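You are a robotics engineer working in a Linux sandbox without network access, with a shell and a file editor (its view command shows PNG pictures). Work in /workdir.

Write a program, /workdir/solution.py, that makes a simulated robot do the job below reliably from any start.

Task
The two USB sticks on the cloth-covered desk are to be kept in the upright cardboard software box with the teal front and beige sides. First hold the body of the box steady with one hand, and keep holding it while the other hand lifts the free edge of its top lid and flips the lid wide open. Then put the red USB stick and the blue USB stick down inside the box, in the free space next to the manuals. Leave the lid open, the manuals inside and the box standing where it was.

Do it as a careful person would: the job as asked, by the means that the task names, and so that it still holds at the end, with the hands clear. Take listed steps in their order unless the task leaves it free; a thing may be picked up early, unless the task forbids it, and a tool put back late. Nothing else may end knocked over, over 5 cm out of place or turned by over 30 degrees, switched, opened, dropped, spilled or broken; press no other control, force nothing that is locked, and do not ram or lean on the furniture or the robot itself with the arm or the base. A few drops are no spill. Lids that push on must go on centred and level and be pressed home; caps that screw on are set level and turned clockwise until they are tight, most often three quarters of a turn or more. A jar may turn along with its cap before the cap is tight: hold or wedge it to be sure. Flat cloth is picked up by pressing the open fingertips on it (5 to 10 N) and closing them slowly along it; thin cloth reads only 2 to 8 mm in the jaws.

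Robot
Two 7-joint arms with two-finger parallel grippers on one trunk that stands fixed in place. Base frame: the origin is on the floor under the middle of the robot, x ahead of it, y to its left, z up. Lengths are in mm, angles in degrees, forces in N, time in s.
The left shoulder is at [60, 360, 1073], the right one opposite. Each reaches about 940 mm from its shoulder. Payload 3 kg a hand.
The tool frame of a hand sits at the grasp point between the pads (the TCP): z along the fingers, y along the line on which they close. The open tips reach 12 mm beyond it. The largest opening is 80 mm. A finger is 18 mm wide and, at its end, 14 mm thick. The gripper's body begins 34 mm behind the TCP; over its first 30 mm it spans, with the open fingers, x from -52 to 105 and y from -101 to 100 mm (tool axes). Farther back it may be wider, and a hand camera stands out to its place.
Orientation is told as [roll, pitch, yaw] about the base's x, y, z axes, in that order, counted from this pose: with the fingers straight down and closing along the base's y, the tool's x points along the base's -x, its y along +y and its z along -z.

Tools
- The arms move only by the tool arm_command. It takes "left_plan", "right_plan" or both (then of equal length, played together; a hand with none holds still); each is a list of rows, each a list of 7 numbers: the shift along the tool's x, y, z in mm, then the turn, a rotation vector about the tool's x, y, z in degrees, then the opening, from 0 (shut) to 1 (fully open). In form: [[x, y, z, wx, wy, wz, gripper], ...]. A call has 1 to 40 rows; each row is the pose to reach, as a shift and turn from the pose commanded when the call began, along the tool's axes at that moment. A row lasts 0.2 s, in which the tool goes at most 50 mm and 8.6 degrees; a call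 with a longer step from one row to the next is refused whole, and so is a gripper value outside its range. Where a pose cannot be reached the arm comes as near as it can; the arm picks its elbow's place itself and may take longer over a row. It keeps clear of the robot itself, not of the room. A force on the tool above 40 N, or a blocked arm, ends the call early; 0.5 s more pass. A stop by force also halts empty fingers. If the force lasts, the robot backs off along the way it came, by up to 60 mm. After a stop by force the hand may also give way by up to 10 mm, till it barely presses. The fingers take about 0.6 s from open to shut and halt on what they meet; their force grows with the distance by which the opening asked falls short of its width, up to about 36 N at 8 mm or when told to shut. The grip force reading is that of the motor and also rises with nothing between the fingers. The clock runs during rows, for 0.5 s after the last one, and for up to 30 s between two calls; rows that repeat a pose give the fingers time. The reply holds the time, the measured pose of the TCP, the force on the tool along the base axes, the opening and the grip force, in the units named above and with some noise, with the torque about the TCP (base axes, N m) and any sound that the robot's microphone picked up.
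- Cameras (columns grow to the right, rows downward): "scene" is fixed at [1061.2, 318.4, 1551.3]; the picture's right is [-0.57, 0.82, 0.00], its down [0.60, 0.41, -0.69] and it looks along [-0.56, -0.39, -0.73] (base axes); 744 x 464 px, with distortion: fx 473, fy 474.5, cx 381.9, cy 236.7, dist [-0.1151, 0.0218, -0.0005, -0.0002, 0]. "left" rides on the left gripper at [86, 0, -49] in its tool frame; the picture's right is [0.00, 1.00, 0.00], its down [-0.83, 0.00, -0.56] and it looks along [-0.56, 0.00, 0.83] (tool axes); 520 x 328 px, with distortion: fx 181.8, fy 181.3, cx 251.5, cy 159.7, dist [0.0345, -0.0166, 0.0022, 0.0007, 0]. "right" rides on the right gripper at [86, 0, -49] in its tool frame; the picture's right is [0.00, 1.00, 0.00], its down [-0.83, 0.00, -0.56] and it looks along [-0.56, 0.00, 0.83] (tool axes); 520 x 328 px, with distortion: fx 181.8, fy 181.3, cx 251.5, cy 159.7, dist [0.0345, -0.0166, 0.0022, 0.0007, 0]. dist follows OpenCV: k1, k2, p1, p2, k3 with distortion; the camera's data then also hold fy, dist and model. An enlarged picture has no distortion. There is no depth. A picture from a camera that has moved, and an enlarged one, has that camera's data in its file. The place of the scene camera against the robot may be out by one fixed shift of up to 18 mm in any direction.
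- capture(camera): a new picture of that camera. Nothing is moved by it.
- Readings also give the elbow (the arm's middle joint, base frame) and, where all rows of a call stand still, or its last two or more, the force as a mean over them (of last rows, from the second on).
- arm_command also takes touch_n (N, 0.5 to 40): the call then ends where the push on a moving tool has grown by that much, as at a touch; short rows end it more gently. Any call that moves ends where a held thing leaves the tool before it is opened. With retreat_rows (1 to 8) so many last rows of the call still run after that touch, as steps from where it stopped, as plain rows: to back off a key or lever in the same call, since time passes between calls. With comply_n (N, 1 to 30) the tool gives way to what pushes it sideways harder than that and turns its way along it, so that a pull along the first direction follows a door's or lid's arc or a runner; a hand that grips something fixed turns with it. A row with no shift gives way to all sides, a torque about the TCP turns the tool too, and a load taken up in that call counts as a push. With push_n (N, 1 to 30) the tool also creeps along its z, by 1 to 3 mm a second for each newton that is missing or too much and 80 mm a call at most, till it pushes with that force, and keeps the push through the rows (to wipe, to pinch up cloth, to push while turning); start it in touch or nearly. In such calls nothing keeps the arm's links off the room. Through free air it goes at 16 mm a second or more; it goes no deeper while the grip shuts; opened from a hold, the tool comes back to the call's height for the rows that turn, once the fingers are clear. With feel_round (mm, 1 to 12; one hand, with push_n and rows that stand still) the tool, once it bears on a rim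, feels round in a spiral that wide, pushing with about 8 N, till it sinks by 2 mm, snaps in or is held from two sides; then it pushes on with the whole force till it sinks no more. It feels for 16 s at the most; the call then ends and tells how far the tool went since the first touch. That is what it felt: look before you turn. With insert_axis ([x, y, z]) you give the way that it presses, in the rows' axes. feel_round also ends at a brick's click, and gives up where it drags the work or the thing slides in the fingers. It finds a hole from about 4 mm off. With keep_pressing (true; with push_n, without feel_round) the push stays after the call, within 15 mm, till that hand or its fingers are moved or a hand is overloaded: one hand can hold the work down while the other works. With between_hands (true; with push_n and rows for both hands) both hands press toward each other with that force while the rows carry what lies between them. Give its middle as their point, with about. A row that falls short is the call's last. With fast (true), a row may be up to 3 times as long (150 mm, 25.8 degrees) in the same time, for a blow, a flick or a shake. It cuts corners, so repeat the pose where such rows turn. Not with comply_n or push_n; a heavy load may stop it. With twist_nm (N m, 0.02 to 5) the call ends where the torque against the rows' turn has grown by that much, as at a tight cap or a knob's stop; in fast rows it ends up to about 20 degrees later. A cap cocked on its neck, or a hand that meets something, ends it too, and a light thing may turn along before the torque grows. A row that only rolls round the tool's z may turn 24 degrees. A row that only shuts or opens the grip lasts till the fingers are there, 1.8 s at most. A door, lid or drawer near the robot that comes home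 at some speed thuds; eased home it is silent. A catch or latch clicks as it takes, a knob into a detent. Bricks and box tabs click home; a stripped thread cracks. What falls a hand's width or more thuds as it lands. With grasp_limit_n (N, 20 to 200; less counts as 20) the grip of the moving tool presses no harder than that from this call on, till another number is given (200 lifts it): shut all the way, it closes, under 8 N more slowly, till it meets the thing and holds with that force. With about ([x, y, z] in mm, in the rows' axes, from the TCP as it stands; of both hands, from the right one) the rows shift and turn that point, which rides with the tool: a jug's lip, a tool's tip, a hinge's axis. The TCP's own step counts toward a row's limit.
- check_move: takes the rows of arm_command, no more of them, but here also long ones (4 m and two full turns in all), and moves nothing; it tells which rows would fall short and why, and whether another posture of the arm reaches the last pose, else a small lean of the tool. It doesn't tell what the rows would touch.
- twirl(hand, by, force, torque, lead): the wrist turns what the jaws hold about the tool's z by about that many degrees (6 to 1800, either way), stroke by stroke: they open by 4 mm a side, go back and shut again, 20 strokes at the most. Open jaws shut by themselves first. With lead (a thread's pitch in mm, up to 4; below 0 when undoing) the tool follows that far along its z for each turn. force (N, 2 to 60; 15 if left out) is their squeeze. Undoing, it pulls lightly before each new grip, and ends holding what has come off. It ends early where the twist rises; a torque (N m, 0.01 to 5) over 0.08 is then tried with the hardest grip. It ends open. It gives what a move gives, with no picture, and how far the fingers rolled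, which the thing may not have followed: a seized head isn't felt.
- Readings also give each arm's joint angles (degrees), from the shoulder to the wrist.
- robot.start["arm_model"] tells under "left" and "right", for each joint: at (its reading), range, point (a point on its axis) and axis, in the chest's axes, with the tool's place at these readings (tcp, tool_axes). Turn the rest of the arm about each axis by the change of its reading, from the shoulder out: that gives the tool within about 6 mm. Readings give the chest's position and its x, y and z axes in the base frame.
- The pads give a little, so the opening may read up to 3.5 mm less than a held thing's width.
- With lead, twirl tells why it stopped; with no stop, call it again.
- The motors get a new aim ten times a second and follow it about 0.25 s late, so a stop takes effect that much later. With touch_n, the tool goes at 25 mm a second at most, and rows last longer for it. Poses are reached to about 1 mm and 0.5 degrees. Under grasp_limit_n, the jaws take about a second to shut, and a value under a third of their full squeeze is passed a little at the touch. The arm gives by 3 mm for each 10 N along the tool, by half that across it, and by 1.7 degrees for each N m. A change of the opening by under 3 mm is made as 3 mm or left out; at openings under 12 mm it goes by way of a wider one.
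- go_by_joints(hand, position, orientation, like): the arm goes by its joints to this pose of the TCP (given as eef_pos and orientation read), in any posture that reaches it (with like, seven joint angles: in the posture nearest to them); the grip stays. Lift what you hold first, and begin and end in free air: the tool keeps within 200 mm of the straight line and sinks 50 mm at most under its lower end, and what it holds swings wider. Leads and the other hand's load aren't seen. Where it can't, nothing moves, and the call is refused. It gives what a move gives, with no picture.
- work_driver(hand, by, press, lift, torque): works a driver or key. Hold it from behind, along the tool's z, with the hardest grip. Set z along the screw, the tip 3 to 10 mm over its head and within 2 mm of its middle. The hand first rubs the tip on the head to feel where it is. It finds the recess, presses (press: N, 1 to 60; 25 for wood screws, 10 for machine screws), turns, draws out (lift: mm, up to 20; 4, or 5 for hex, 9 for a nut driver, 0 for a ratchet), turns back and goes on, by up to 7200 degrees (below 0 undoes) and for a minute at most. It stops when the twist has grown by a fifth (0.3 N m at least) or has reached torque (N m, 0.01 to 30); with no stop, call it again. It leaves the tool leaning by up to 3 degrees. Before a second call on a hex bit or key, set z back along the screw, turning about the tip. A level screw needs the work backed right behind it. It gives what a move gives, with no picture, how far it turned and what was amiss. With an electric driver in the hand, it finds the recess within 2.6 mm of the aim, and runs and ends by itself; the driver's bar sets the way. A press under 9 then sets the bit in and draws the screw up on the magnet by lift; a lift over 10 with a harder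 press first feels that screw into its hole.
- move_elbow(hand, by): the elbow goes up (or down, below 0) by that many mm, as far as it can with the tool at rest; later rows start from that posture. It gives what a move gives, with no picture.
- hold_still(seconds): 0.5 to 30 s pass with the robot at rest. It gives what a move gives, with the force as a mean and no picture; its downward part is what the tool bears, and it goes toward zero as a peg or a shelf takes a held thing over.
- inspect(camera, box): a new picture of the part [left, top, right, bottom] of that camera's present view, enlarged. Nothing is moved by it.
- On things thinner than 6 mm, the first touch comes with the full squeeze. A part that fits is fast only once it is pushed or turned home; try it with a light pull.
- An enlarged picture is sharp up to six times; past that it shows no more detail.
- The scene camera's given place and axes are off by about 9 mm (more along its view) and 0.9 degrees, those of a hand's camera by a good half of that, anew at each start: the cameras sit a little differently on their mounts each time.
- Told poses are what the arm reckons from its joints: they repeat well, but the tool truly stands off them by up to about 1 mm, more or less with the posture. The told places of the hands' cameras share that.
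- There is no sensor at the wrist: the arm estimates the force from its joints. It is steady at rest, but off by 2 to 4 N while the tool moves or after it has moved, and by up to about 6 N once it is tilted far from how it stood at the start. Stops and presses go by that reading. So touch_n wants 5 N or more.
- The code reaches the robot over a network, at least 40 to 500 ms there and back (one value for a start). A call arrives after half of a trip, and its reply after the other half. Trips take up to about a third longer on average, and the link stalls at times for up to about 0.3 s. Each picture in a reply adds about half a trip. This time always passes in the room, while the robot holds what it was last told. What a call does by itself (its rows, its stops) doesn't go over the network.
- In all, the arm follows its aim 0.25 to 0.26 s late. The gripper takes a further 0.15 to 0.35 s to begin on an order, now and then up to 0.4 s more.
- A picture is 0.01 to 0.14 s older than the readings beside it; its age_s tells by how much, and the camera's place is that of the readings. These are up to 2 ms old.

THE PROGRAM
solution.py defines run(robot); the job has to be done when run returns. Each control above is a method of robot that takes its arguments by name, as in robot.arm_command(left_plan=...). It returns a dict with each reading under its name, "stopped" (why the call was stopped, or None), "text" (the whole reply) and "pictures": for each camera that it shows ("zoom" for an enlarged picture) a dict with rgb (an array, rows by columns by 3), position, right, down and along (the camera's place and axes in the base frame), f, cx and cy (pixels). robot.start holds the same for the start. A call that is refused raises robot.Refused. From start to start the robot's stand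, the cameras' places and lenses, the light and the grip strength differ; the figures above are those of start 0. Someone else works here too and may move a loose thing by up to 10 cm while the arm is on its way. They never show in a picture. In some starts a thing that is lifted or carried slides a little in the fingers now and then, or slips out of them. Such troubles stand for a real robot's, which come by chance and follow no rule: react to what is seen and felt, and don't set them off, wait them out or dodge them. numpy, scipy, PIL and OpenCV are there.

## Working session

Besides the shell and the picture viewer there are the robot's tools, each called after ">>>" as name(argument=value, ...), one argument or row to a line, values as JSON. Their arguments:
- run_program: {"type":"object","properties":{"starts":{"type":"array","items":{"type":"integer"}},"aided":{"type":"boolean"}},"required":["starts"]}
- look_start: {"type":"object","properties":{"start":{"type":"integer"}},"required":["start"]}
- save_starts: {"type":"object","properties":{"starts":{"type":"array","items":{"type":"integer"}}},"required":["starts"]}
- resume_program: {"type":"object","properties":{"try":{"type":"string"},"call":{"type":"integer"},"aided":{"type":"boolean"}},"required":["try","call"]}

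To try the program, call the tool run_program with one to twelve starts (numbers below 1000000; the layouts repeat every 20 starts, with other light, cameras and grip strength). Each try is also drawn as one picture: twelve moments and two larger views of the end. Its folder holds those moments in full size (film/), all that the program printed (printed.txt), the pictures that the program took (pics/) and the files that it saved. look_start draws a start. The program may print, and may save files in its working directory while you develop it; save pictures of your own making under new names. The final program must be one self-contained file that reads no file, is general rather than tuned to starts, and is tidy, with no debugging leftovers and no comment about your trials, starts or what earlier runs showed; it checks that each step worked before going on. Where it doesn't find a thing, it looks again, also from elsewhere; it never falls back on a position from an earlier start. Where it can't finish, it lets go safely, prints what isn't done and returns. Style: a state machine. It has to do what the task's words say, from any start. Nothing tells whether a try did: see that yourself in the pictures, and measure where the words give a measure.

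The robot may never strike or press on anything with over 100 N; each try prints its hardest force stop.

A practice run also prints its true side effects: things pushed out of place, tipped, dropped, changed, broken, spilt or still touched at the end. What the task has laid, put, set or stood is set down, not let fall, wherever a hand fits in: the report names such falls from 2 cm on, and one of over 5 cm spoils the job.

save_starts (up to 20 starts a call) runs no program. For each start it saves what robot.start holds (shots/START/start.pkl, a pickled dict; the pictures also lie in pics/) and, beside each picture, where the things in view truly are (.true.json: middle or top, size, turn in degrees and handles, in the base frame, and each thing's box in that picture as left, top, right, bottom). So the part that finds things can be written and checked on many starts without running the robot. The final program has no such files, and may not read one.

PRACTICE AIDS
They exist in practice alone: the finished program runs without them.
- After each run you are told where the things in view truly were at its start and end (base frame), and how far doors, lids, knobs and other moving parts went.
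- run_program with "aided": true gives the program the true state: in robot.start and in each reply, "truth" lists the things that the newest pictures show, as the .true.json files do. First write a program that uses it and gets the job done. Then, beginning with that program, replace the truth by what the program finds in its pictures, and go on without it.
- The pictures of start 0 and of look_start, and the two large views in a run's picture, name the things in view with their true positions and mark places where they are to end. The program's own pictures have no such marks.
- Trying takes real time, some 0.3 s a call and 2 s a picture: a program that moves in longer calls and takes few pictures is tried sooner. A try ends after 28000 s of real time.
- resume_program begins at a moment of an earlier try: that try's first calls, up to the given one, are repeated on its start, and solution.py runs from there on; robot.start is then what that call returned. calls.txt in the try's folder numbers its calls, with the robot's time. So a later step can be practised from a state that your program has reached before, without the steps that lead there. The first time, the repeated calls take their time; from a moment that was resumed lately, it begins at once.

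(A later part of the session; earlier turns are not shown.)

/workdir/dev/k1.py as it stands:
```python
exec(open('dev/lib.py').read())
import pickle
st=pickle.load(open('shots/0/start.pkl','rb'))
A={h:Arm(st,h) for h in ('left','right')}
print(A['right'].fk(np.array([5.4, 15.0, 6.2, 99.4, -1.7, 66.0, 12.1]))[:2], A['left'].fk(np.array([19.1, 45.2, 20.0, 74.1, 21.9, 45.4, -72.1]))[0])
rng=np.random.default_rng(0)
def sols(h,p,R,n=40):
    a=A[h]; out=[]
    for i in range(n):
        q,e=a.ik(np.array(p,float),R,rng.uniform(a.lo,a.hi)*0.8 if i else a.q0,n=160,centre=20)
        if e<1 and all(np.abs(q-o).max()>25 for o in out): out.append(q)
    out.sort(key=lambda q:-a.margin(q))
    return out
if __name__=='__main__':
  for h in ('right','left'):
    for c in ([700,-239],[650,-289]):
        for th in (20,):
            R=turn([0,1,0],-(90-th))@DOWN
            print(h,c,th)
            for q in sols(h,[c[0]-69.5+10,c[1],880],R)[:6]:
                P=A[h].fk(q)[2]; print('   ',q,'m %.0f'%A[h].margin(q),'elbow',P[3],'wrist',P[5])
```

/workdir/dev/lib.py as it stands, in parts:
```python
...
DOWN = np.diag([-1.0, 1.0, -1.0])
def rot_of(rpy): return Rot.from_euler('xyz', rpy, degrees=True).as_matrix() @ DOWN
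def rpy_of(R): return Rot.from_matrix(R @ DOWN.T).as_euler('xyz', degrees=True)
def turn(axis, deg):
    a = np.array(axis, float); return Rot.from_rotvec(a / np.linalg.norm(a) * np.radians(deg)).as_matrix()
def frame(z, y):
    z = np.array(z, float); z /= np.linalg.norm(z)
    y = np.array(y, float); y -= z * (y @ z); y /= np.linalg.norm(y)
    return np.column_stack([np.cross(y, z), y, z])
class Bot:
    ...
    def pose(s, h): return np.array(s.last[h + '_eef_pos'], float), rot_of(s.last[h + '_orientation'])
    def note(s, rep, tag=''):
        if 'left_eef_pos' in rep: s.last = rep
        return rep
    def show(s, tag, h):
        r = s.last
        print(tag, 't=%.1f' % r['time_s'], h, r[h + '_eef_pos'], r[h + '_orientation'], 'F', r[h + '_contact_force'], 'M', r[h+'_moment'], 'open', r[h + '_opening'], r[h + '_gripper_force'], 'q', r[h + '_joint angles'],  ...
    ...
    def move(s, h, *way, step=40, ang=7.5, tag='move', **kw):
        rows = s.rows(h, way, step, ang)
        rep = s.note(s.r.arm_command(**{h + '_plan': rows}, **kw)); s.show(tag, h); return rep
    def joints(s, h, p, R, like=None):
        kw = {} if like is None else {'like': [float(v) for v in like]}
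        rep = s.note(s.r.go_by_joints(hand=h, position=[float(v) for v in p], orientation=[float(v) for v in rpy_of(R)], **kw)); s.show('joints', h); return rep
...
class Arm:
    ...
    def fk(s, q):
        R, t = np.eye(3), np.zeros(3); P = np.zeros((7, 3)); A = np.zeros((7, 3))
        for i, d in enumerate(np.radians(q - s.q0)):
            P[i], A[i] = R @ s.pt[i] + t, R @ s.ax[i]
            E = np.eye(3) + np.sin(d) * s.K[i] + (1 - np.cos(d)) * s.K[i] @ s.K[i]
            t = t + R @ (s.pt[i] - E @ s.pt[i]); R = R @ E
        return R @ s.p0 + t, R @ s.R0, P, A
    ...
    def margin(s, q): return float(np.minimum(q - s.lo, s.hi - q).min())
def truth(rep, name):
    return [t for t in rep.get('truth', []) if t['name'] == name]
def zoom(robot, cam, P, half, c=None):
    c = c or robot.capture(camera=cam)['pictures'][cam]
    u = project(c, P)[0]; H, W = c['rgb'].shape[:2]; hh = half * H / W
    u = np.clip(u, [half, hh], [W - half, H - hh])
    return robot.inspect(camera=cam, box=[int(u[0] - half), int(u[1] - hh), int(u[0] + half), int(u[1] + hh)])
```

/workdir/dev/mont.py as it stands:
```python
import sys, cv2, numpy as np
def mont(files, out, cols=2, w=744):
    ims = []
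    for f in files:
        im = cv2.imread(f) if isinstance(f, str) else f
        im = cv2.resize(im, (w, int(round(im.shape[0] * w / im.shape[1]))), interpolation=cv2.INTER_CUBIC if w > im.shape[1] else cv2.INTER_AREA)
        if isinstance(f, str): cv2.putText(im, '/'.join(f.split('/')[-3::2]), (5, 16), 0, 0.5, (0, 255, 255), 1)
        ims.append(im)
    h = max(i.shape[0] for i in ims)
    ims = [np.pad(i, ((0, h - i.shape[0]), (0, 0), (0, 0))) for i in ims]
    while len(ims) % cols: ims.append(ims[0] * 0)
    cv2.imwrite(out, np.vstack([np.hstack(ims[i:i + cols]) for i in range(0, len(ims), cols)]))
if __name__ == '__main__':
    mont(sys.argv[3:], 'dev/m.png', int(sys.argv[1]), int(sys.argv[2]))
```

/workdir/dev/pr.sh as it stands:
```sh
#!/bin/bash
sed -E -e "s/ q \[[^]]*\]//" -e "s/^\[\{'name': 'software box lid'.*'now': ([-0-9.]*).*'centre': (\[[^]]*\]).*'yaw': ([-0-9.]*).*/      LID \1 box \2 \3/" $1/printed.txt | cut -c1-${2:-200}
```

View /workdir/dev/m.png

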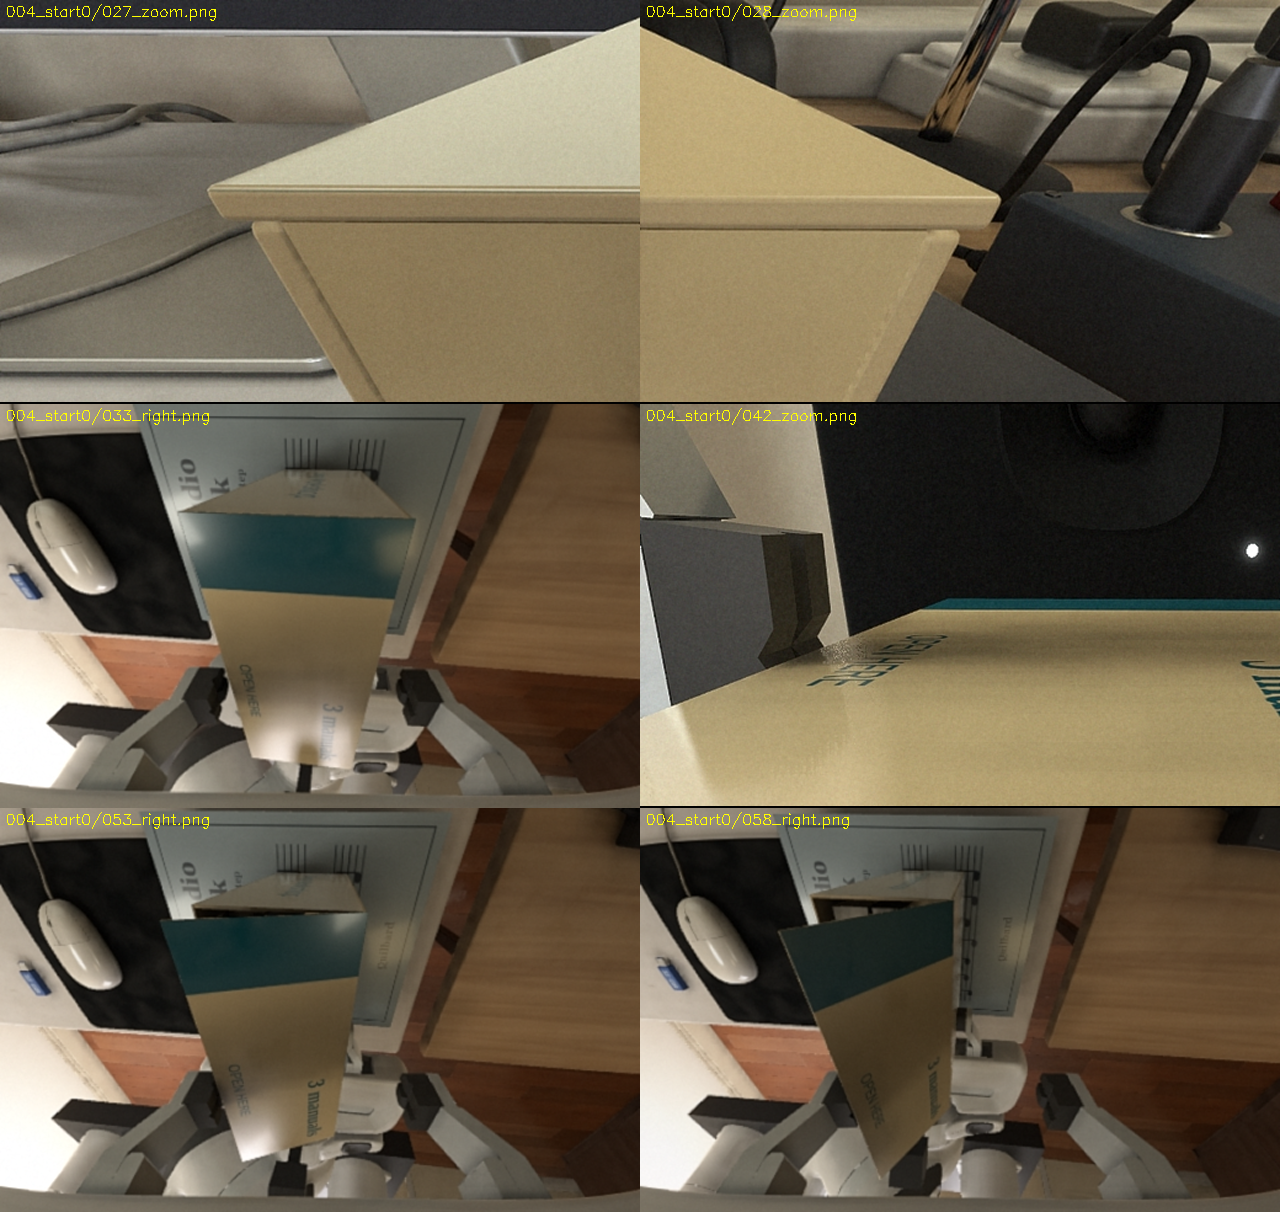

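```bash
cd /workdir; cat > dev/e4.py <<'EOF'
def run(robot):
    b = Bot(robot)
    b.note(robot.hold_still(seconds=0.5))
    b.grip = {'left': 0.0, 'right': 1.0}
    c = np.array([700, -238.5, 868.5]); top = c + [0, 0, 68.5]
    hinge = top + [-5, -29, 0]
    R = turn([1, 0, 0], 5) @ DOWN @ turn([0, 0, 1], 180)
    pad = np.array([0, -40, 12.0])
    def at(phi, r): return hinge + r * np.array([0, np.cos(np.radians(phi)), np.sin(np.radians(phi))]) - R @ pad
    def lid():
        rep = robot.capture(camera='right'); print(truth(rep, 'software box lid'), truth(rep, 'software box')); return rep
    for seq in ((50, 60, 70), (80, 90, 100), (110, 120, 130), (140, 150), (160,)):
        b.move('right', *[(at(p, 48), R) for p in seq], step=5, tag=str(seq)); b.show('  ', 'left'); lid()
    b.move('right', (at(160, 48) + [0, 0, 70], R), step=20); lid()
    b.note(robot.hold_still(seconds=5)); lid()
    b.move('right', (top + [-60, 0, 120], turn([0,0,1],0) @ DOWN @ turn([0, 0, 1], 180)), step=20); rep = lid()
    print(truth(rep, 'manual'))
    zoom(robot, 'right', top, 100, rep['pictures']['right'])
    b.move('right', (top + [-60, -20, 80], None), step=20); rep = lid()
    zoom(robot, 'right', top, 130, rep['pictures']['right'])
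    zoom(robot, 'scene', top, 62)
    robot.capture(camera='left')
EOF
cat dev/lib.py dev/e4.py > solution.py; tail -1 runs/004_start0/calls.txt
```

```text
48 61.6 s capture
```

>>> resume_program(
  try="004_start0",
  call=48,
  aided=true,
)

```text
start 0: the program ran to its end; ended at 90 s after 24 calls; force stops 0; side effects: software box is still touched; picture: runs/005_start0/film.png
truly, at the start (base frame, mm): software box middle [700.0, -239.0, 868.0], turned 180.0 degrees; software box lid middle [700.0, -239.0, 937.0], turned to -0.0 degrees (shut 0.0, open 170.0); usb stick middle [865.0, 0.0, 755.0], turned -90.0 degrees; usb stick middle [625.0, 180.0, 755.0], turned -90.0 degrees; handbook cover middle [711.0, -220.0, 799.0], turned to -0.0 degrees (shut 0.0, open 175.0); handbook middle [710.0, -220.0, 787.0], turned -91.0 degrees; left mouse button middle [710.0, 74.0, 774.0], slid to -0.0 (shut 0.0, open 1.0)
truly, at the end (base frame, mm): software box middle [700.0, -237.0, 868.0], turned 180.0 degrees; software box lid middle [700.0, -294.0, 947.0], turned to 160.7 degrees (shut 0.0, open 170.0); usb stick middle [865.0, 0.0, 755.0], turned -90.0 degrees; usb stick middle [625.0, 180.0, 755.0], turned -90.0 degrees; manual middle [700.0, -237.0, 867.0], turned 180.0 degrees; manual middle [700.0, -220.0, 867.0], turned 179.0 degrees; handbook cover middle [711.0, -220.0, 799.0], turned to -0.0 degrees (shut 0.0, open 175.0); handbook middle [710.0, -220.0, 787.0], turned -91.0 degrees; course book middle [710.0, -221.0, 762.0], turned -91.0 degrees; mouse mat middle [663.0, 32.0, 751.0], turned -90.0 degrees; right mouse button middle [713.0, 44.0, 774.0], slid to -0.0 (shut 0.0, open 1.0); computer mouse middle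 [677.0, 55.0, 770.0], turned -84.0 degrees; left mouse button middle [710.0, 74.0, 774.0], slid to -0.0 (shut 0.0, open 1.0); headphone plug middle [820.0, -545.0, 793.0], turned -90.0 degrees; headphone amplifier middle [820.0, -538.0, 768.0], turned -90.0 degrees; lid release key middle [871.0, -518.0, 780.0], slid to -0.0 (shut 0.0, open 2.0)
truly, parts that move: software box lid turns from 0 (shut) to 170 (open) degrees: -0 at the start, -0 to 160.7 on the way, 160.7 at the end; handbook cover turns from 0 (shut) to 175 (open) degrees: -0 at the start, -0 to -0 on the way, -0 at the end; left mouse button slides from 0 (shut) to 1 (open) mm: -0 at the start, -0 to -0 on the way, -0 at the end; course book cover turns from 0 (shut) to 175 (open) degrees: -0 at the start, -0 to -0 on the way, -0 at the end; right mouse button slides from 0 (shut) to 1 (open) mm: -0 at the start, -0 to -0 on the way, -0 at the end; scroll wheel turns from 0 (shut) to 360 (open) degrees: -0 at the start, -0 to -0 on the way, -0 at the end; lid release key slides from 0 (shut) to 2 (open) mm: -0 at the start, -0 to -0 on the way, -0 at the end
 'moves': 'turns', 'axis': [1.0, 0.0, 0.0], 'pivot': [700.0, -266.0, 937.0], 'now': 160.3, 'shut_open': [0.0, 170.0]}] [{'name': 'software box', 'centre': [700.0, -237.0, 868.0], 'size': [139.0, 58.0, 137.0], 'yaw': 180.0, 'tilt': 0, 'foot_top_z': [800.0, 937.0]}]
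move t=76.0 right [694.4, -353.3, 1031.0] [-4.9, -0.1, 179.9] F [0.1, -1.3, -2.7] M [0.18, 0.08, -0.14] open 79.9 0.0 q [-5.9, 16.9, 5.9, 102.1, 3.7, 61.2, -182.0]  
[{'name': 'software box lid', 'centre': [700.0, -294.0, 947.0], 'handles': [[700.0, -321.0, 957.0]], 'moves': 'turns', 'axis': [1.0, 0.0, 0.0], 'pivot': [700.0, -266.0, 937.0], 'now': 160.3, 'shut_open': [0.0, 170.0]}] [{'name': 'software box', 'centre': [700.0, -237.0, 868.0], 'size': [139.0, 58.0, 137.0], 'yaw': 180.0, 'tilt': 0, 'foot_top_z': [800.0, 937.0]}]
[{'name': 'software box lid', 'centre': [700.0, -294.0, 947.0], 'handles': [[700.0, -321.0, 957.0]], 'moves': 'turns', 'axis': [1.0, 0.0, 0.0], 'pivot': [700.0, -266.0, 937.0], 'now': 160.5, 'shut_open': [0.0, 170.0]}] [{'name': 'software box', 'centre': [700.0, -237.0, 868.0], 'size': [139.0, 58.0, 137.0], 'yaw': 180.0, 'tilt': 0, 'foot_top_z': [800.0, 937.0]}]
move t=84.9 right [639.4, -238.4, 1057.1] [0.2, 0.0, -179.6] F [0.1, 0.3, -2.8] M [-0.01, 0.12, -0.05] open 79.9 0.0 q [2.0, 8.4, 10.3, 110.1, -1.9, 61.8, -167.3]  
[{'name': 'software box lid', 'centre': [700.0, -294.0, 947.0], 'handles': [[700.0, -321.0, 957.0]], 'moves': 'turns', 'axis': [1.0, 0.0, 0.0], 'pivot': [700.0, -266.0, 937.0], 'now': 160.6, 'shut_open': [0.0, 170.0]}] [{'name': 'software box', 'centre': [700.0, -237.0, 868.0], 'size': [139.0, 58.0, 137.0], 'yaw': 180.0, 'tilt': 0, 'foot_top_z': [800.0, 937.0]}]
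[{'name': 'manual', 'centre': [700.0, -237.0, 867.0], 'size': [128.0, 14.0, 126.0], 'yaw': 180.0, 'tilt': 0, 'foot_top_z': [804.0, 930.0]}, {'name': 'manual', 'centre': [700.0, -220.0, 867.0], 'size': [128.0, 16.0, 126.0], 'yaw': 179.0, 'tilt': 0, 'foot_top_z': [804.0, 930.0]}]
move t=87.2 right [640.3, -259.2, 1016.7] [0.0, -0.1, -179.6] F [1.1, -1.7, -0.9] M [0.23, 0.05, 0.05] open 79.9 0.1 q [0.8, 10.2, 9.5, 113.8, -2.0, 56.2, -169.2]  
[{'name': 'software box lid', 'centre': [700.0, -294.0, 947.0], 'handles': [[700.0, -321.0, 957.0]], 'moves': 'turns', 'axis': [1.0, 0.0, 0.0], 'pivot': [700.0, -266.0, 937.0], 'now': 160.6, 'shut_open': [0.0, 170.0]}] [{'name': 'software box', 'centre': [700.0, -237.0, 868.0], 'size': [139.0, 58.0, 137.0], 'yaw': 180.0, 'tilt': 0, 'foot_top_z': [800.0, 937.0]}]
```

```bash
cd /workdir; dev/pr.sh runs/005_start0 | head -16; P=runs/005_start0/pics; python3 dev/mont.py 2 744 $(ls $P/*.png | tail -7 | grep -v scene)
```

```text
(50, 60, 70) t=65.3 right [694.3, -292.0, 990.5] [-5.3, 0.0, 179.7] F [0.0, 0.5, -2.1] M [-0.16, 0.19, -0.07] open 79.9 0.0  
   t=65.3 left [651.2, -238.4, 864.0] [-64.2, 89.7, 115.8] F [-0.9, -0.2, 2.0] M [-0.1, 0.28, -0.2] open 57.1 16.6  
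      LID 76.7 box [700.0, -237.0, 868.0] 180.0
(80, 90, 100) t=67.8 right [694.7, -317.4, 993.3] [-4.9, 0.2, -179.8] F [0.2, 0.9, -1.9] M [-0.08, 0.17, -0.17] open 79.9 0.0  
   t=67.8 left [651.2, -238.4, 864.1] [-63.8, 89.8, 116.2] F [-1.1, -1.0, 2.0] M [-0.12, 0.23, -0.21] open 57.1 17.3  
      LID 102.6 box [700.0, -237.0, 868.0] 180.0
(110, 120, 130) t=70.2 right [694.9, -339.0, 981.9] [-5.0, -0.2, 179.9] F [-1.2, 1.0, -2.2] M [0.01, 0.08, -0.1] open 79.9 0.1  
   t=70.2 left [651.2, -238.4, 864.0] [-66.8, 89.8, 113.2] F [-1.1, -0.3, 2.1] M [-0.09, 0.28, -0.21] open 57.1 17.9  
      LID 131.9 box [700.0, -237.0, 868.0] 180.0
(140, 150) t=72.3 right [695.3, -349.4, 968.7] [-5.0, -0.2, 179.9] F [0.6, -0.7, -2.3] M [0.0, 0.26, 0.02] open 79.9 0.1  
   t=72.3 left [651.2, -238.4, 864.1] [-68.4, 89.8, 111.7] F [-0.7, -0.2, 2.0] M [-0.08, 0.29, -0.24] open 57.1 17.6  
      LID 151.8 box [700.0, -237.0, 868.0] 180.0
(160,) t=73.9 right [695.2, -354.0, 962.7] [-5.3, 0.2, 179.9] F [-1.1, 0.7, -2.8] M [-0.02, 0.05, -0.14] open 79.9 0.0  
   t=73.9 left [651.2, -238.4, 864.1] [-68.5, 89.8, 111.5] F [-1.0, -0.5, 2.0] M [-0.1, 0.26, -0.19] open 57.1 17.3  
      LID 160.3 box [700.0, -237.0, 868.0] 180.0
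move t=76.0 right [694.4, -353.3, 1031.0] [-4.9, -0.1, 179.9] F [0.1, -1.3, -2.7] M [0.18, 0.08, -0.14] open 79.9 0.0  
```

View /workdir/dev/m.png

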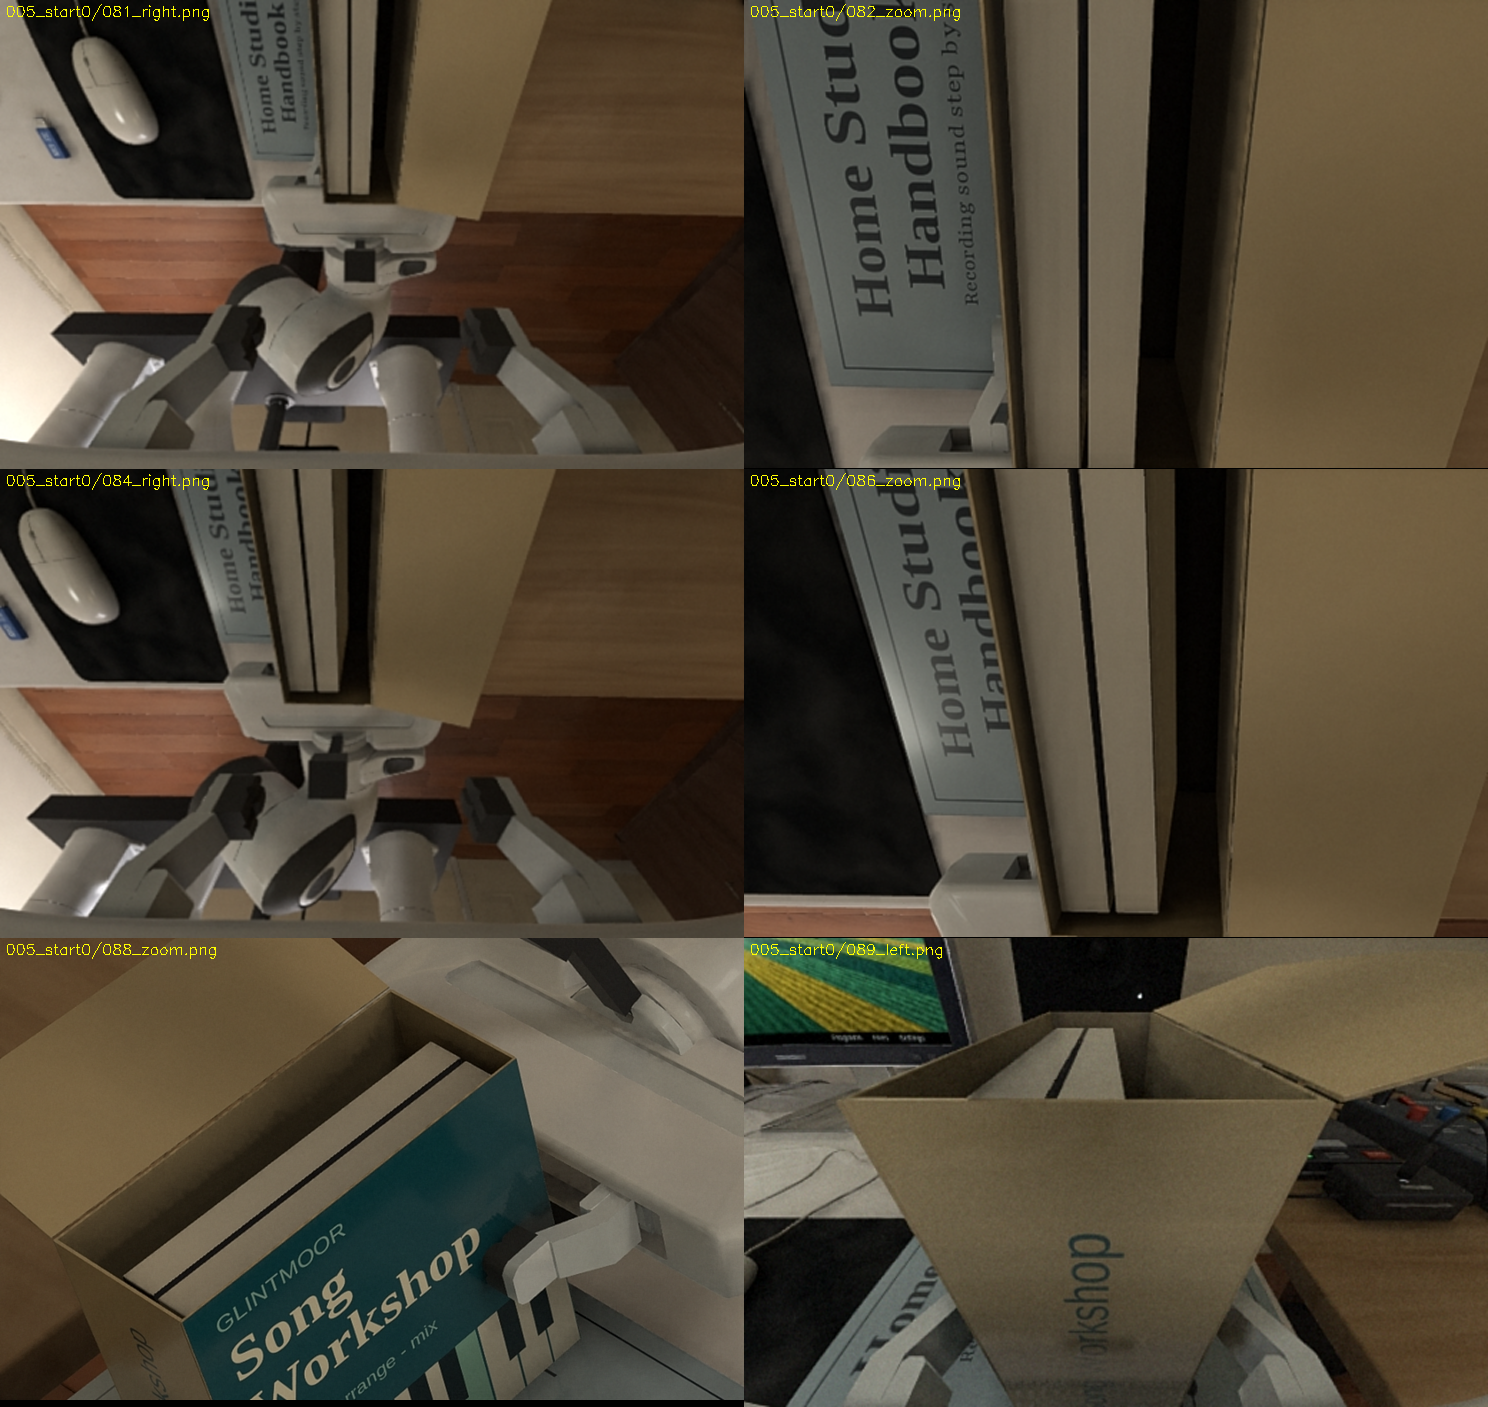

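```bash
cd /workdir; tail -1 runs/005_start0/calls.txt; python3 - <<'EOF'
import re
s=open('dev/lib.py').read()
s=s.replace("def rpy_of(R): return Rot.from_matrix(R @ DOWN.T).as_euler('xyz', degrees=True)","""def rpy_of(R):
    M = R @ DOWN.T
    yaw = np.arctan2(M[1, 0], M[0, 0]); N = turn([0, 0, 1], -np.degrees(yaw)) @ M
    return np.degrees([np.arctan2(-N[1, 2], N[1, 1]), np.arctan2(-N[2, 0], N[0, 0]), yaw])""")
open('dev/lib.py','w').write(s)
EOF
cat > dev/k3.py <<'EOF'
exec(open('dev/k1.py').read().split("if __name__")[0])
for h,p in (('left',[612,180,766]),('left',[850,0,766]),('right',[850,0,766]),('left',[800,-50,766]),('right',[800,-50,766]),('left',[800,0,766])):
  for flip in (0,180):
    for t in (0,15,25,30,35,40):
        R=turn([0,1,0],-t)@DOWN@turn([0,0,1],flip)
        S=sols(h,p,R,n=8)
        for q in S[:1]:
            P=A[h].fk(q)[2]; print(h,p,'flip',flip,'t',t,q,'m %.0f'%A[h].margin(q),'elbow',P[3],'wrist',P[5])
R=frame([0,-.866,-.5],[1,0,0])
for q in sols('left',[700,-255,955],R,n=10): print(q)
EOF
python3 dev/k3.py
```

```text
72 89.5 s capture
(array([ 680.1, -239.5, 1066.9]), array([[-1.,  0., -0.],
       [ 0.,  1., -0.],
       [ 0., -0., -1.]])) [ 699.7 -129.   985.9]
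left [612, 180, 766] flip 0 t 0 [-14.   41.5  30.3 116.3 -38.7  32.4  43.7] m 58 elbow [ 324.8  383.2 1262.8] wrist [548.3 240.8 972.9]
left [612, 180, 766] flip 0 t 15 [-15.1  40.7  28.3 120.3 -71.1  20.4  71.9] m 47 elbow [ 322.1  390.4 1265.6] wrist [532.  263.7 958.8]
left [612, 180, 766] flip 0 t 25 [ 60.2  46.3 -30.9 118.7  92.2   5.5 -49.7] m 39 elbow [ 234.5  140.4 1240.4] wrist [473.  112.9 929.5]
left [612, 180, 766] flip 0 t 30 [ -47.1   66.5   61.8  123.9 -121.6   49.4   92.8] m 26 elbow [ 321.   534.4 1163.5] wrist [512.1 268.  947.3]
left [612, 180, 766] flip 0 t 35 [ 81.   62.1 -50.9 118.2 125.3  16.8 -64.5] m 37 elbow [ 170.7   70.2 1175.1] wrist [462.3 100.6 913.8]
left [612, 180, 766] flip 0 t 40 [ 86.8  69.1 -55.5 118.8 135.9  19.9 -67.1] m 28 elbow [ 145.    52.3 1142. ] wrist [452.8  99.  902.6]
left [612, 180, 766] flip 180 t 0 [ -14.9   41.9   31.2  116.2  -39.7   32.8 -135.6] m 57 elbow [ 325.5  386.3 1261.5] wrist [549.1 241.4 972.9]
left [612, 180, 766] flip 180 t 15 [  -4.6   37.6   17.5  121.5  -61.3   14.4 -113.1] m 47 elbow [ 316.2  355.8 1275.7] wrist [525.  260.8 956.9]
left [612, 180, 766] flip 180 t 25 [  0.8  37.4  10.9 118.9 -94.8  10.  -79.2] m 43 elbow [ 316.1  340.8 1274.9] wrist [539.4 266.4 960.5]
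left [612, 180, 766] flip 180 t 30 [  -5.6   38.4   18.6  118.5 -112.1   15.6  -64.9] m 49 elbow [ 318.8  358.8 1272.3] wrist [540.8 259.7 963.8]
left [612, 180, 766] flip 180 t 35 [ -12.4   39.8   26.7  119.8 -124.    22.7  -56.5] m 40 elbow [ 320.8  379.2 1268.9] wrist [533.1 253.3 963.3]
left [612, 180, 766] flip 180 t 40 [ -15.5   40.6   31.   121.5 -133.1   28.7  -49.4] m 31 elbow [ 321.2  388.6 1267.1] wrist [522.8 246.8 961.3]
left [850, 0, 766] flip 0 t 30 [ 29.3  82.5  -8.8  38.1 -10.6  33.5  37.7] m 16 elbow [ 348.7  212.7 1033.4] wrist [686.1  53.8 910.3]
left [850, 0, 766] flip 0 t 35 [ 31.   79.6 -11.9  45.9 -14.4  25.   43.5] m 19 elbow [ 347.6  207.1 1050.6] wrist [678.9  60.6 898.8]
left [850, 0, 766] flip 0 t 40 [ 33.8  79.1 -17.5  50.2 -15.9  18.1  49.3] m 20 elbow [ 343.9  199.6 1055.9] wrist [673.   66.8 887.6]
left [850, 0, 766] flip 180 t 30 [  25.3   82.7    1.    37.   -23.6   34.9 -138.4] m 16 elbow [ 352.3  220.6 1031.4] wrist [689.5  58.3 912.3]
left [850, 0, 766] flip 180 t 35 [  23.9   79.7    2.6   44.1  -35.6   27.9 -128.8] m 19 elbow [ 356.2  224.8 1048.6] wrist [686.1  68.4 903.9]
left [850, 0, 766] flip 180 t 40 [  23.7   78.6    1.4   47.2  -45.7   23.  -118.7] m 20 elbow [ 357.6  226.9 1055.1] wrist [684.7  77.1 897.4]
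right [850, 0, 766] flip 0 t 30 [ 29.   82.6  -8.2  38.  -11.4  33.6  37.9] m 16 elbow [ 348.9 -213.2 1033.1] wrist [686.4 -54.1 910.6]
right [850, 0, 766] flip 0 t 35 [ 30.4  79.6 -10.8  45.8 -16.1  25.2  44.1] m 19 elbow [ 348.4 -208.5 1050.7] wrist [679.6 -61.3 899.4]
right [850, 0, 766] flip 0 t 40 [ 33.1  78.9 -16.2  50.  -18.2  18.3  50.4] m 20 elbow [ 345.1 -201.7 1056.3] wrist [674.  -67.8 888.5]
right [850, 0, 766] flip 180 t 30 [  22.2   95.2   24.1   15.8  -45.4   45.4 -140.2] m 4 elbow [ 332.3 -212.5  969.7] wrist [688.  -56.3 911.4]
right [850, 0, 766] flip 180 t 35 [  24.    79.6    2.4   44.2  -35.3   27.8 -128.9] m 19 elbow [ 356.1 -224.5 1049. ] wrist [686.  -68.5 903.8]
right [850, 0, 766] flip 180 t 40 [  25.9   78.3   -3.    48.   -39.6   21.6 -120.7] m 21 elbow [ 355.1 -221.3 1056.5] wrist [682.5 -75.7 895.7]
left [800, -50, 766] flip 0 t 25 [34.7 75.1 -8.5 49.9 -9.6 34.6 41. ] m 24 elbow [ 335.1  184.2 1075.6] wrist [652.3   7.8 925.4]
left [800, -50, 766] flip 0 t 30 [ 37.4  73.5 -12.8  55.5 -11.   27.1  45.2] m 25 elbow [ 329.8  176.6 1085.7] wrist [642.7  12.5 914.2]
left [800, -50, 766] flip 0 t 35 [ 41.1  73.4 -18.7  59.5 -10.9  20.5  49.4] m 26 elbow [ 322.4  166.2 1088.7] wrist [634.3  16.8 902.6]
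left [800, -50, 766] flip 0 t 40 [ 45.7  74.7 -26.   62.3  -8.6  14.5  53. ] m 24 elbow [ 312.2  153.  1085.3] wrist [626.3  20.3 890.4]
left [800, -50, 766] flip 180 t 25 [  26.4   75.5    7.5   48.5  -31.2   37.3 -131.2] m 24 elbow [ 347.5  205.3 1073.3] wrist [660.   16.1 929.1]
left [800, -50, 766] flip 180 t 30 [  26.2   73.5    6.7   53.4  -39.4   31.4 -123.3] m 25 elbow [ 348.5  207.6 1084.2] wrist [654.7  23.4 921.1]
left [800, -50, 766] flip 180 t 35 [  26.5   72.5    4.9   56.3  -48.    26.9 -114.3] m 27 elbow [ 348.5  207.9 1090. ] wrist [651.6  30.  914.7]
left [800, -50, 766] flip 180 t 40 [  27.4   72.     2.6   57.8  -57.3   23.6 -104.2] m 27 elbow [ 347.6  206.6 1092.7] wrist [650.5  35.2 910.6]
right [800, -50, 766] flip 0 t 15 [24.4 65.2 -1.6 65.  -7.8 36.3 29.7] m 34 elbow [ 353.5 -229.1 1130.8] wrist [672.6 -93.6 946.1]
right [800, -50, 766] flip 0 t 25 [ 28.6  62.8  -7.4  74.  -11.8  21.2  36.7] m 36 elbow [ 344.7 -217.  1144.7] wrist [ 648.6 -102.6  923.8]
right [800, -50, 766] flip 0 t 30 [ 32.3  62.9 -12.5  77.1 -12.2  14.3  40.3] m 36 elbow [ 338.3 -205.2 1145.3] wrist [ 638.4 -106.9  911.7]
right [800, -50, 766] flip 0 t 35 [ 37.3  64.1 -19.1  79.5  -9.8   7.6  42.7] m 35 elbow [ 329.5 -188.4 1140.8] wrist [ 628.4 -109.7  898.5]
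right [800, -50, 766] flip 0 t 40 [ 43.2  66.7 -26.2  81.3  -3.2   1.4  42.5] m 32 elbow [ 317.8 -167.9 1130.2] wrist [ 617.3 -109.5  882.9]
right [800, -50, 766] flip 180 t 15 [   8.    68.8   24.4   62.9  -41.3   42.2 -136.2] m 30 elbow [ 373.8 -281.5 1117.6] wrist [ 685.  -110.8  949.5]
right [800, -50, 766] flip 180 t 25 [  22.    62.7    1.    73.1  -26.5   23.  -135.2] m 36 elbow [ 354.9 -239.5 1144.9] wrist [ 655.9 -111.9  927.2]
right [800, -50, 766] flip 180 t 30 [-119.4  -80.9  127.5   71.8   68.1   28.6 -182.5] m 18 elbow [ 273.9 -113.2 1073.7] wrist [620.3 -46.1 901.3]
right [800, -50, 766] flip 180 t 35 [  17.8   62.7    4.4   74.5  -58.8   16.9 -108.1] m 36 elbow [ 361.4 -256.8 1144.8] wrist [ 658.8 -133.6  919.8]
right [800, -50, 766] flip 180 t 40 [ 22.8  62.8  -3.6  74.7 -65.5  11.9 -96.4] m 36 elbow [ 355.6 -241.2 1144.6] wrist [ 659.4 -137.4  918.2]
left [800, 0, 766] flip 0 t 15 [29.  71.7 -3.8 52.7 -5.  42.5 31.5] m 27 elbow [ 347.7  207.  1094.5] wrist [673.9  46.  946.4]
left [800, 0, 766] flip 0 t 25 [33.1 67.7 -9.7 64.6 -8.3 26.5 37.9] m 31 elbow [ 338.2  194.9 1117.8] wrist [649.5  54.1 924.2]
left [800, 0, 766] flip 0 t 30 [ 36.5  67.4 -14.4  68.4  -8.7  19.6  41.4] m 32 elbow [ 331.5  184.9 1120.6] wrist [639.3  58.2 912.2]
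left [800, 0, 766] flip 0 t 35 [ 20.5  66.9   7.1  66.8 -56.8  22.4  70.5] m 32 elbow [ 358.6  237.3 1121.9] wrist [657.1  83.  918.6]
left [800, 0, 766] flip 0 t 40 [ 46.1  70.5 -27.6  73.4  -2.9   7.2  46.3] m 29 elbow [ 311.1  154.5 1109.8] wrist [620.3  63.6 885.4]
left [800, 0, 766] flip 180 t 15 [  19.4   72.8   13.9   51.6  -27.2   44.9 -140.4] m 26 elbow [ 360.3  232.9 1090.2] wrist [681.   56.  948.3]
left [800, 0, 766] flip 180 t 25 [  18.8   68.5   12.1   62.4  -40.4   31.7 -127.5] m 30 elbow [ 360.8  239.6 1113.8] wrist [664.   69.7 930.9]
left [800, 0, 766] flip 180 t 30 [  19.5   67.5    9.8   65.2  -47.9   26.5 -119.3] m 32 elbow [ 359.8  239.1 1119.2] wrist [659.2  76.6 923.7]
left [800, 0, 766] flip 180 t 35 [  34.8   66.9  -13.1   70.2  -24.7   14.7 -124.9] m 32 elbow [ 335.3  191.7 1123.5] wrist [640.1  72.1 906.6]
left [800, 0, 766] flip 180 t 40 [ 22.4  66.7   3.5  67.3 -66.2  19.2 -98.4] m 32 elbow [ 356.4  232.3 1122.9] wrist [657.2  87.  916.3]
[ 26.7  65.7  25.3  51.2  44.8  38.4 -89.1]
[-118.9  -75.5  122.6   49.9  120.    66.4  -92.6]
```

```bash
cd /workdir; cat > dev/e5.py <<'EOF'
def run(robot):
    b = Bot(robot); A = {h: Arm(robot.start, h) for h in ('left', 'right')} if 'arm_model' in robot.start else None
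    b.note(robot.hold_still(seconds=0.5))
    b.grip = {'left': 0.0, 'right': 1.0}
    c = np.array([700, -237.5, 868.5]); top = c + [0, 0, 68.5]
    b.move('right', ([600, -520, 1150], None))
    p, H = b.pose('left')
    b.move('left', (p, H, 1.0))
    b.move('left', (p + [-90, 0, 0], H), (p + [-90, 100, 130], H))
    R = turn([0, 1, 0], -30) @ DOWN @ turn([0, 0, 1], 180)
    g = np.array([610, 180, 766.])
    b.joints('left', g + [0, 0, 150], R, [-5.6, 38.4, 18.6, 118.5, -112.1, 15.6, -64.9])
    zoom(robot, 'left', g + [15, 0, -10], 60)
    b.move('left', (g + [0, 0, 40], R, 0.6))
    zoom(robot, 'left', g + [15, 0, -10], 100)
    b.move('left', (g + [0, 0, -4], R), touch_n=6, step=10)
    p = b.pose('left')[0]
    b.move('left', ([g[0], g[1], p[2] + 1.5], R))
    b.move('left', (b.pose('left')[0], R, 0.0))
    zoom(robot, 'scene', g, 62)
    b.move('left', (g + [0, 0, 100], R), step=20)
    zoom(robot, 'left', g + [0, 0, 100], 130)
    b.move('left', (g + [0, 0, 300], R))
    D = frame([0, -.866, -.5], [1, 0, 0])
    b.joints('left', top + [0, 60, 130], D, [26.7, 65.7, 25.3, 51.2, 44.8, 38.4, -89.1])
    b.move('left', (top + [0, -17, 70], D))
    rep = robot.capture(camera='left'); print(truth(rep, 'usb stick'), truth(rep, 'software box'))
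    zoom(robot, 'scene', top + [0, 0, 30], 62)
EOF
cat dev/lib.py dev/e5.py > solution.py
```

```text
(no output)
```

>>> resume_program(
  try="005_start0",
  call=72,
  aided=true,
)

```text
start 0: the program ran to its end; ended at 126 s after 24 calls; force stops 0; side effects: stick is still touched; picture: runs/006_start0/film.png
truly, at the start (base frame, mm): software box middle [700.0, -239.0, 868.0], turned 180.0 degrees; software box lid middle [700.0, -239.0, 937.0], turned to -0.0 degrees (shut 0.0, open 170.0); usb stick middle [865.0, 0.0, 755.0], turned -90.0 degrees; usb stick middle [625.0, 180.0, 755.0], turned -90.0 degrees; handbook cover middle [711.0, -220.0, 799.0], turned to -0.0 degrees (shut 0.0, open 175.0); handbook middle [710.0, -220.0, 787.0], turned -91.0 degrees; left mouse button middle [710.0, 74.0, 774.0], slid to -0.0 (shut 0.0, open 1.0)
truly, at the end (base frame, mm): software box middle [700.0, -238.0, 868.0], turned 180.0 degrees; software box lid middle [700.0, -294.0, 947.0], turned to 160.8 degrees (shut 0.0, open 170.0); usb stick middle [865.0, 0.0, 755.0], turned -90.0 degrees; usb stick middle [700.0, -266.0, 993.0], turned 1.0 degrees; manual middle [700.0, -237.0, 867.0], turned 180.0 degrees; manual middle [700.0, -220.0, 867.0], turned 179.0 degrees; handbook cover middle [711.0, -220.0, 799.0], turned to -0.0 degrees (shut 0.0, open 175.0); handbook middle [710.0, -220.0, 787.0], turned -91.0 degrees; course book cover middle [710.0, -221.0, 775.0], turned to -0.0 degrees (shut 0.0, open 175.0); course book middle [710.0, -221.0, 762.0], turned -91.0 degrees; headphone plug middle [820.0, -545.0, 793.0], turned -90.0 degrees; right mouse button middle [713.0, 44.0, 774.0], slid to -0.0 (shut 0.0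, open 1.0); mouse mat middle [663.0, 32.0, 751.0], turned -90.0 degrees; lid release key middle [871.0, -518.0, 780.0], slid to -0.0 (shut 0.0, open 2.0); computer mouse middle [677.0, 55.0, 770.0], turned -84.0 degrees; headphone amplifier middle [820.0, -538.0, 768.0], turned -90.0 degrees
truly, parts that move: software box lid turns from 0 (shut) to 170 (open) degrees: -0 at the start, -0 to 160.8 on the way, 160.8 at the end; handbook cover turns from 0 (shut) to 175 (open) degrees: -0 at the start, -0 to -0 on the way, -0 at the end; left mouse button slides from 0 (shut) to 1 (open) mm: -0 at the start, -0 to -0 on the way, -0 at the end; right mouse button slides from 0 (shut) to 1 (open) mm: -0 at the start, -0 to -0 on the way, -0 at the end; scroll wheel turns from 0 (shut) to 360 (open) degrees: -0 at the start, -0 to -0 on the way, -0 at the end; lid release key slides from 0 (shut) to 2 (open) mm: -0 at the start, -0 to -0 on the way, -0 at the end; mic fader slides from 0 (shut) to 60 (open) mm: 0 at the start, 0 to 0 on the way, 0 at the end; keypad enter key slides from 0 (shut) to 2 (open) mm: -0 at the start, -0 to -0 on the way, -0 at the end
q [-13.5, 0.0, -3.1, 106.6, 0.2, 73.5, -197.1]  
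move t=94.7 left [650.8, -238.3, 864.1] [-78.7, 89.8, 101.3] F [-0.8, -0.4, 2.2] M [-0.13, 0.22, -0.22] open 79.9 0.1 q [70.3, 69.7, -26.7, 65.2, -94.7, 52.2, -39.3]  
move t=97.3 left [561.1, -138.7, 993.2] [-53.1, 89.8, 126.9] F [-1.4, -0.7, 1.0] M [-0.31, -0.09, -0.23] open 79.9 0.1 q [87.6, 35.0, -35.7, 109.5, -105.9, 55.3, -30.3]  
joints t=101.9 left [610.0, 180.0, 915.6] [-0.1, 30.1, 179.8] F [-0.1, 0.7, -0.4] M [-0.08, -0.17, -0.11] open 79.9 0.1 q [-39.1, 24.1, 54.3, 130.4, -83.2, 23.1, -96.7]  
move t=104.2 left [609.8, 180.7, 806.5] [-0.2, 30.0, -179.7] F [-1.2, 0.4, 1.6] M [-0.01, -0.23, -0.35] open 59.8 0.0 q [-29.6, 40.1, 44.0, 124.2, -107.5, 27.9, -78.5]  
move t=107.9 left [610.0, 179.0, 764.9] [0.3, 29.9, -180.0] F [-1.5, 1.0, 1.9] M [-0.17, -0.18, -0.1] open 46.9 0.2 q [-27.1, 46.2, 41.0, 121.1, -114.6, 28.8, -74.2] STOP stopped in row 5 (left hand): the force on the tool changed by as much as was asked; the commanded pose now lies on the row's line, as far along as the tool got
move t=108.9 left [609.4, 180.1, 766.0] [0.3, 29.9, -180.0] F [-1.3, 0.4, 0.5] M [-0.11, -0.29, -0.14] open 46.9 0.2 q [-27.3, 46.0, 41.1, 121.3, -114.7, 28.6, -74.1]  
move t=110.4 left [609.6, 179.9, 766.5] [-0.5, 30.0, 179.6] F [-1.1, -0.2, 0.1] M [-0.04, -0.38, -0.11] open 24.1 0.0 q [-26.9, 45.7, 41.0, 121.4, -114.3, 29.2, -74.4]  
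move t=113.2 left [609.5, 181.2, 865.9] [0.2, 29.9, -179.5] F [-1.4, 1.0, -0.2] M [-0.24, -0.2, -0.03] open 18.4 17.1 q [-33.0, 30.6, 47.5, 127.9, -95.0, 24.1, -87.0]  
move t=117.0 left [610.4, 178.6, 1065.9] [0.0, 30.4, 180.0] F [-0.5, 1.0, 0.8] M [-0.17, 0.02, -0.17] open 18.4 17.1 q [-81.0, 19.0, 101.9, 131.0, -54.3, 33.7, -121.9]  
joints t=122.5 left [700.2, -177.1, 1066.7] [0.0, -60.1, -89.8] F [-2.2, 0.4, 0.1] M [0.09, -0.22, -0.03] open 18.4 17.1 q [14.2, 45.8, 30.0, 71.9, 46.4, 40.8, -89.6]  
move t=124.1 left [699.8, -254.6, 1007.0] [-0.1, -59.9, -90.1] F [-1.6, 2.3, 0.7] M [0.02, -0.14, -0.14] open 18.4 17.5 q [25.1, 61.4, 27.4, 52.7, 40.4, 39.6, -84.1]  
[{'name': 'usb stick', 'centre': [865.0, 0.0, 755.0], 'size': [19.0, 10.0, 54.0], 'yaw': -90.0, 'tilt': 90, 'foot_top_z': [750.0, 760.0]}, {'name': 'usb stick', 'centre': [700.0, -266.0, 993.0], 'size': [19.0, 10.0, 54.0], 'yaw': 1.0, 'tilt': 0, 'foot_top_z': [966.0, 1020.0]}] [{'name': 'software box', 'centre': [700.0, -238.0, 868.0], 'size': [139.0, 58.0, 137.0], 'yaw': 180.0, 'tilt': 0, 'foot_top_z': [800.0, 937.0]}]
```

```bash
cd /workdir; tail -1 runs/006_start0/calls.txt; P=runs/006_start0/pics; python3 dev/mont.py 2 640 $(ls $P/*zoom.png | tail -5) $(ls $P/*left.png | tail -1); cat > dev/e6.py <<'EOF'
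def run(robot):
    b = Bot(robot)
    b.note(robot.hold_still(seconds=0.5))
    b.grip = {'left': 0.0, 'right': 1.0}
    D = frame([0, -.866, -.5], [1, 0, 0])
    b.move('left', ([700, -243.5, 1000], D))
    b.move('left', ([700, -243.5, 958], D), step=10, touch_n=6)
    zoom(robot, 'scene', np.array([700, -250, 950]), 62)
    p = b.pose('left')[0]
    r = b.move('left', (p, D, 0.5), (p, D), (p, D), (p, D), (p, D), (p, D)); print(r['text'])
    b.move('left', (p + [0, 30, 60], D))
    rep = robot.capture(camera='left'); print(truth(rep, 'usb stick'), truth(rep, 'software box'))
    b.move('left', (p + [0, 250, 150], D))
    b.move('right', ([660, -255, 1060], None))
    rep = robot.capture(camera='right'); print(truth(rep, 'usb stick'), truth(rep, 'software box'))
    zoom(robot, 'right', np.array([700, -255, 805]), 60)
EOF
cat dev/lib.py dev/e6.py > solution.py
```

```text
96 125.3 s inspect
```

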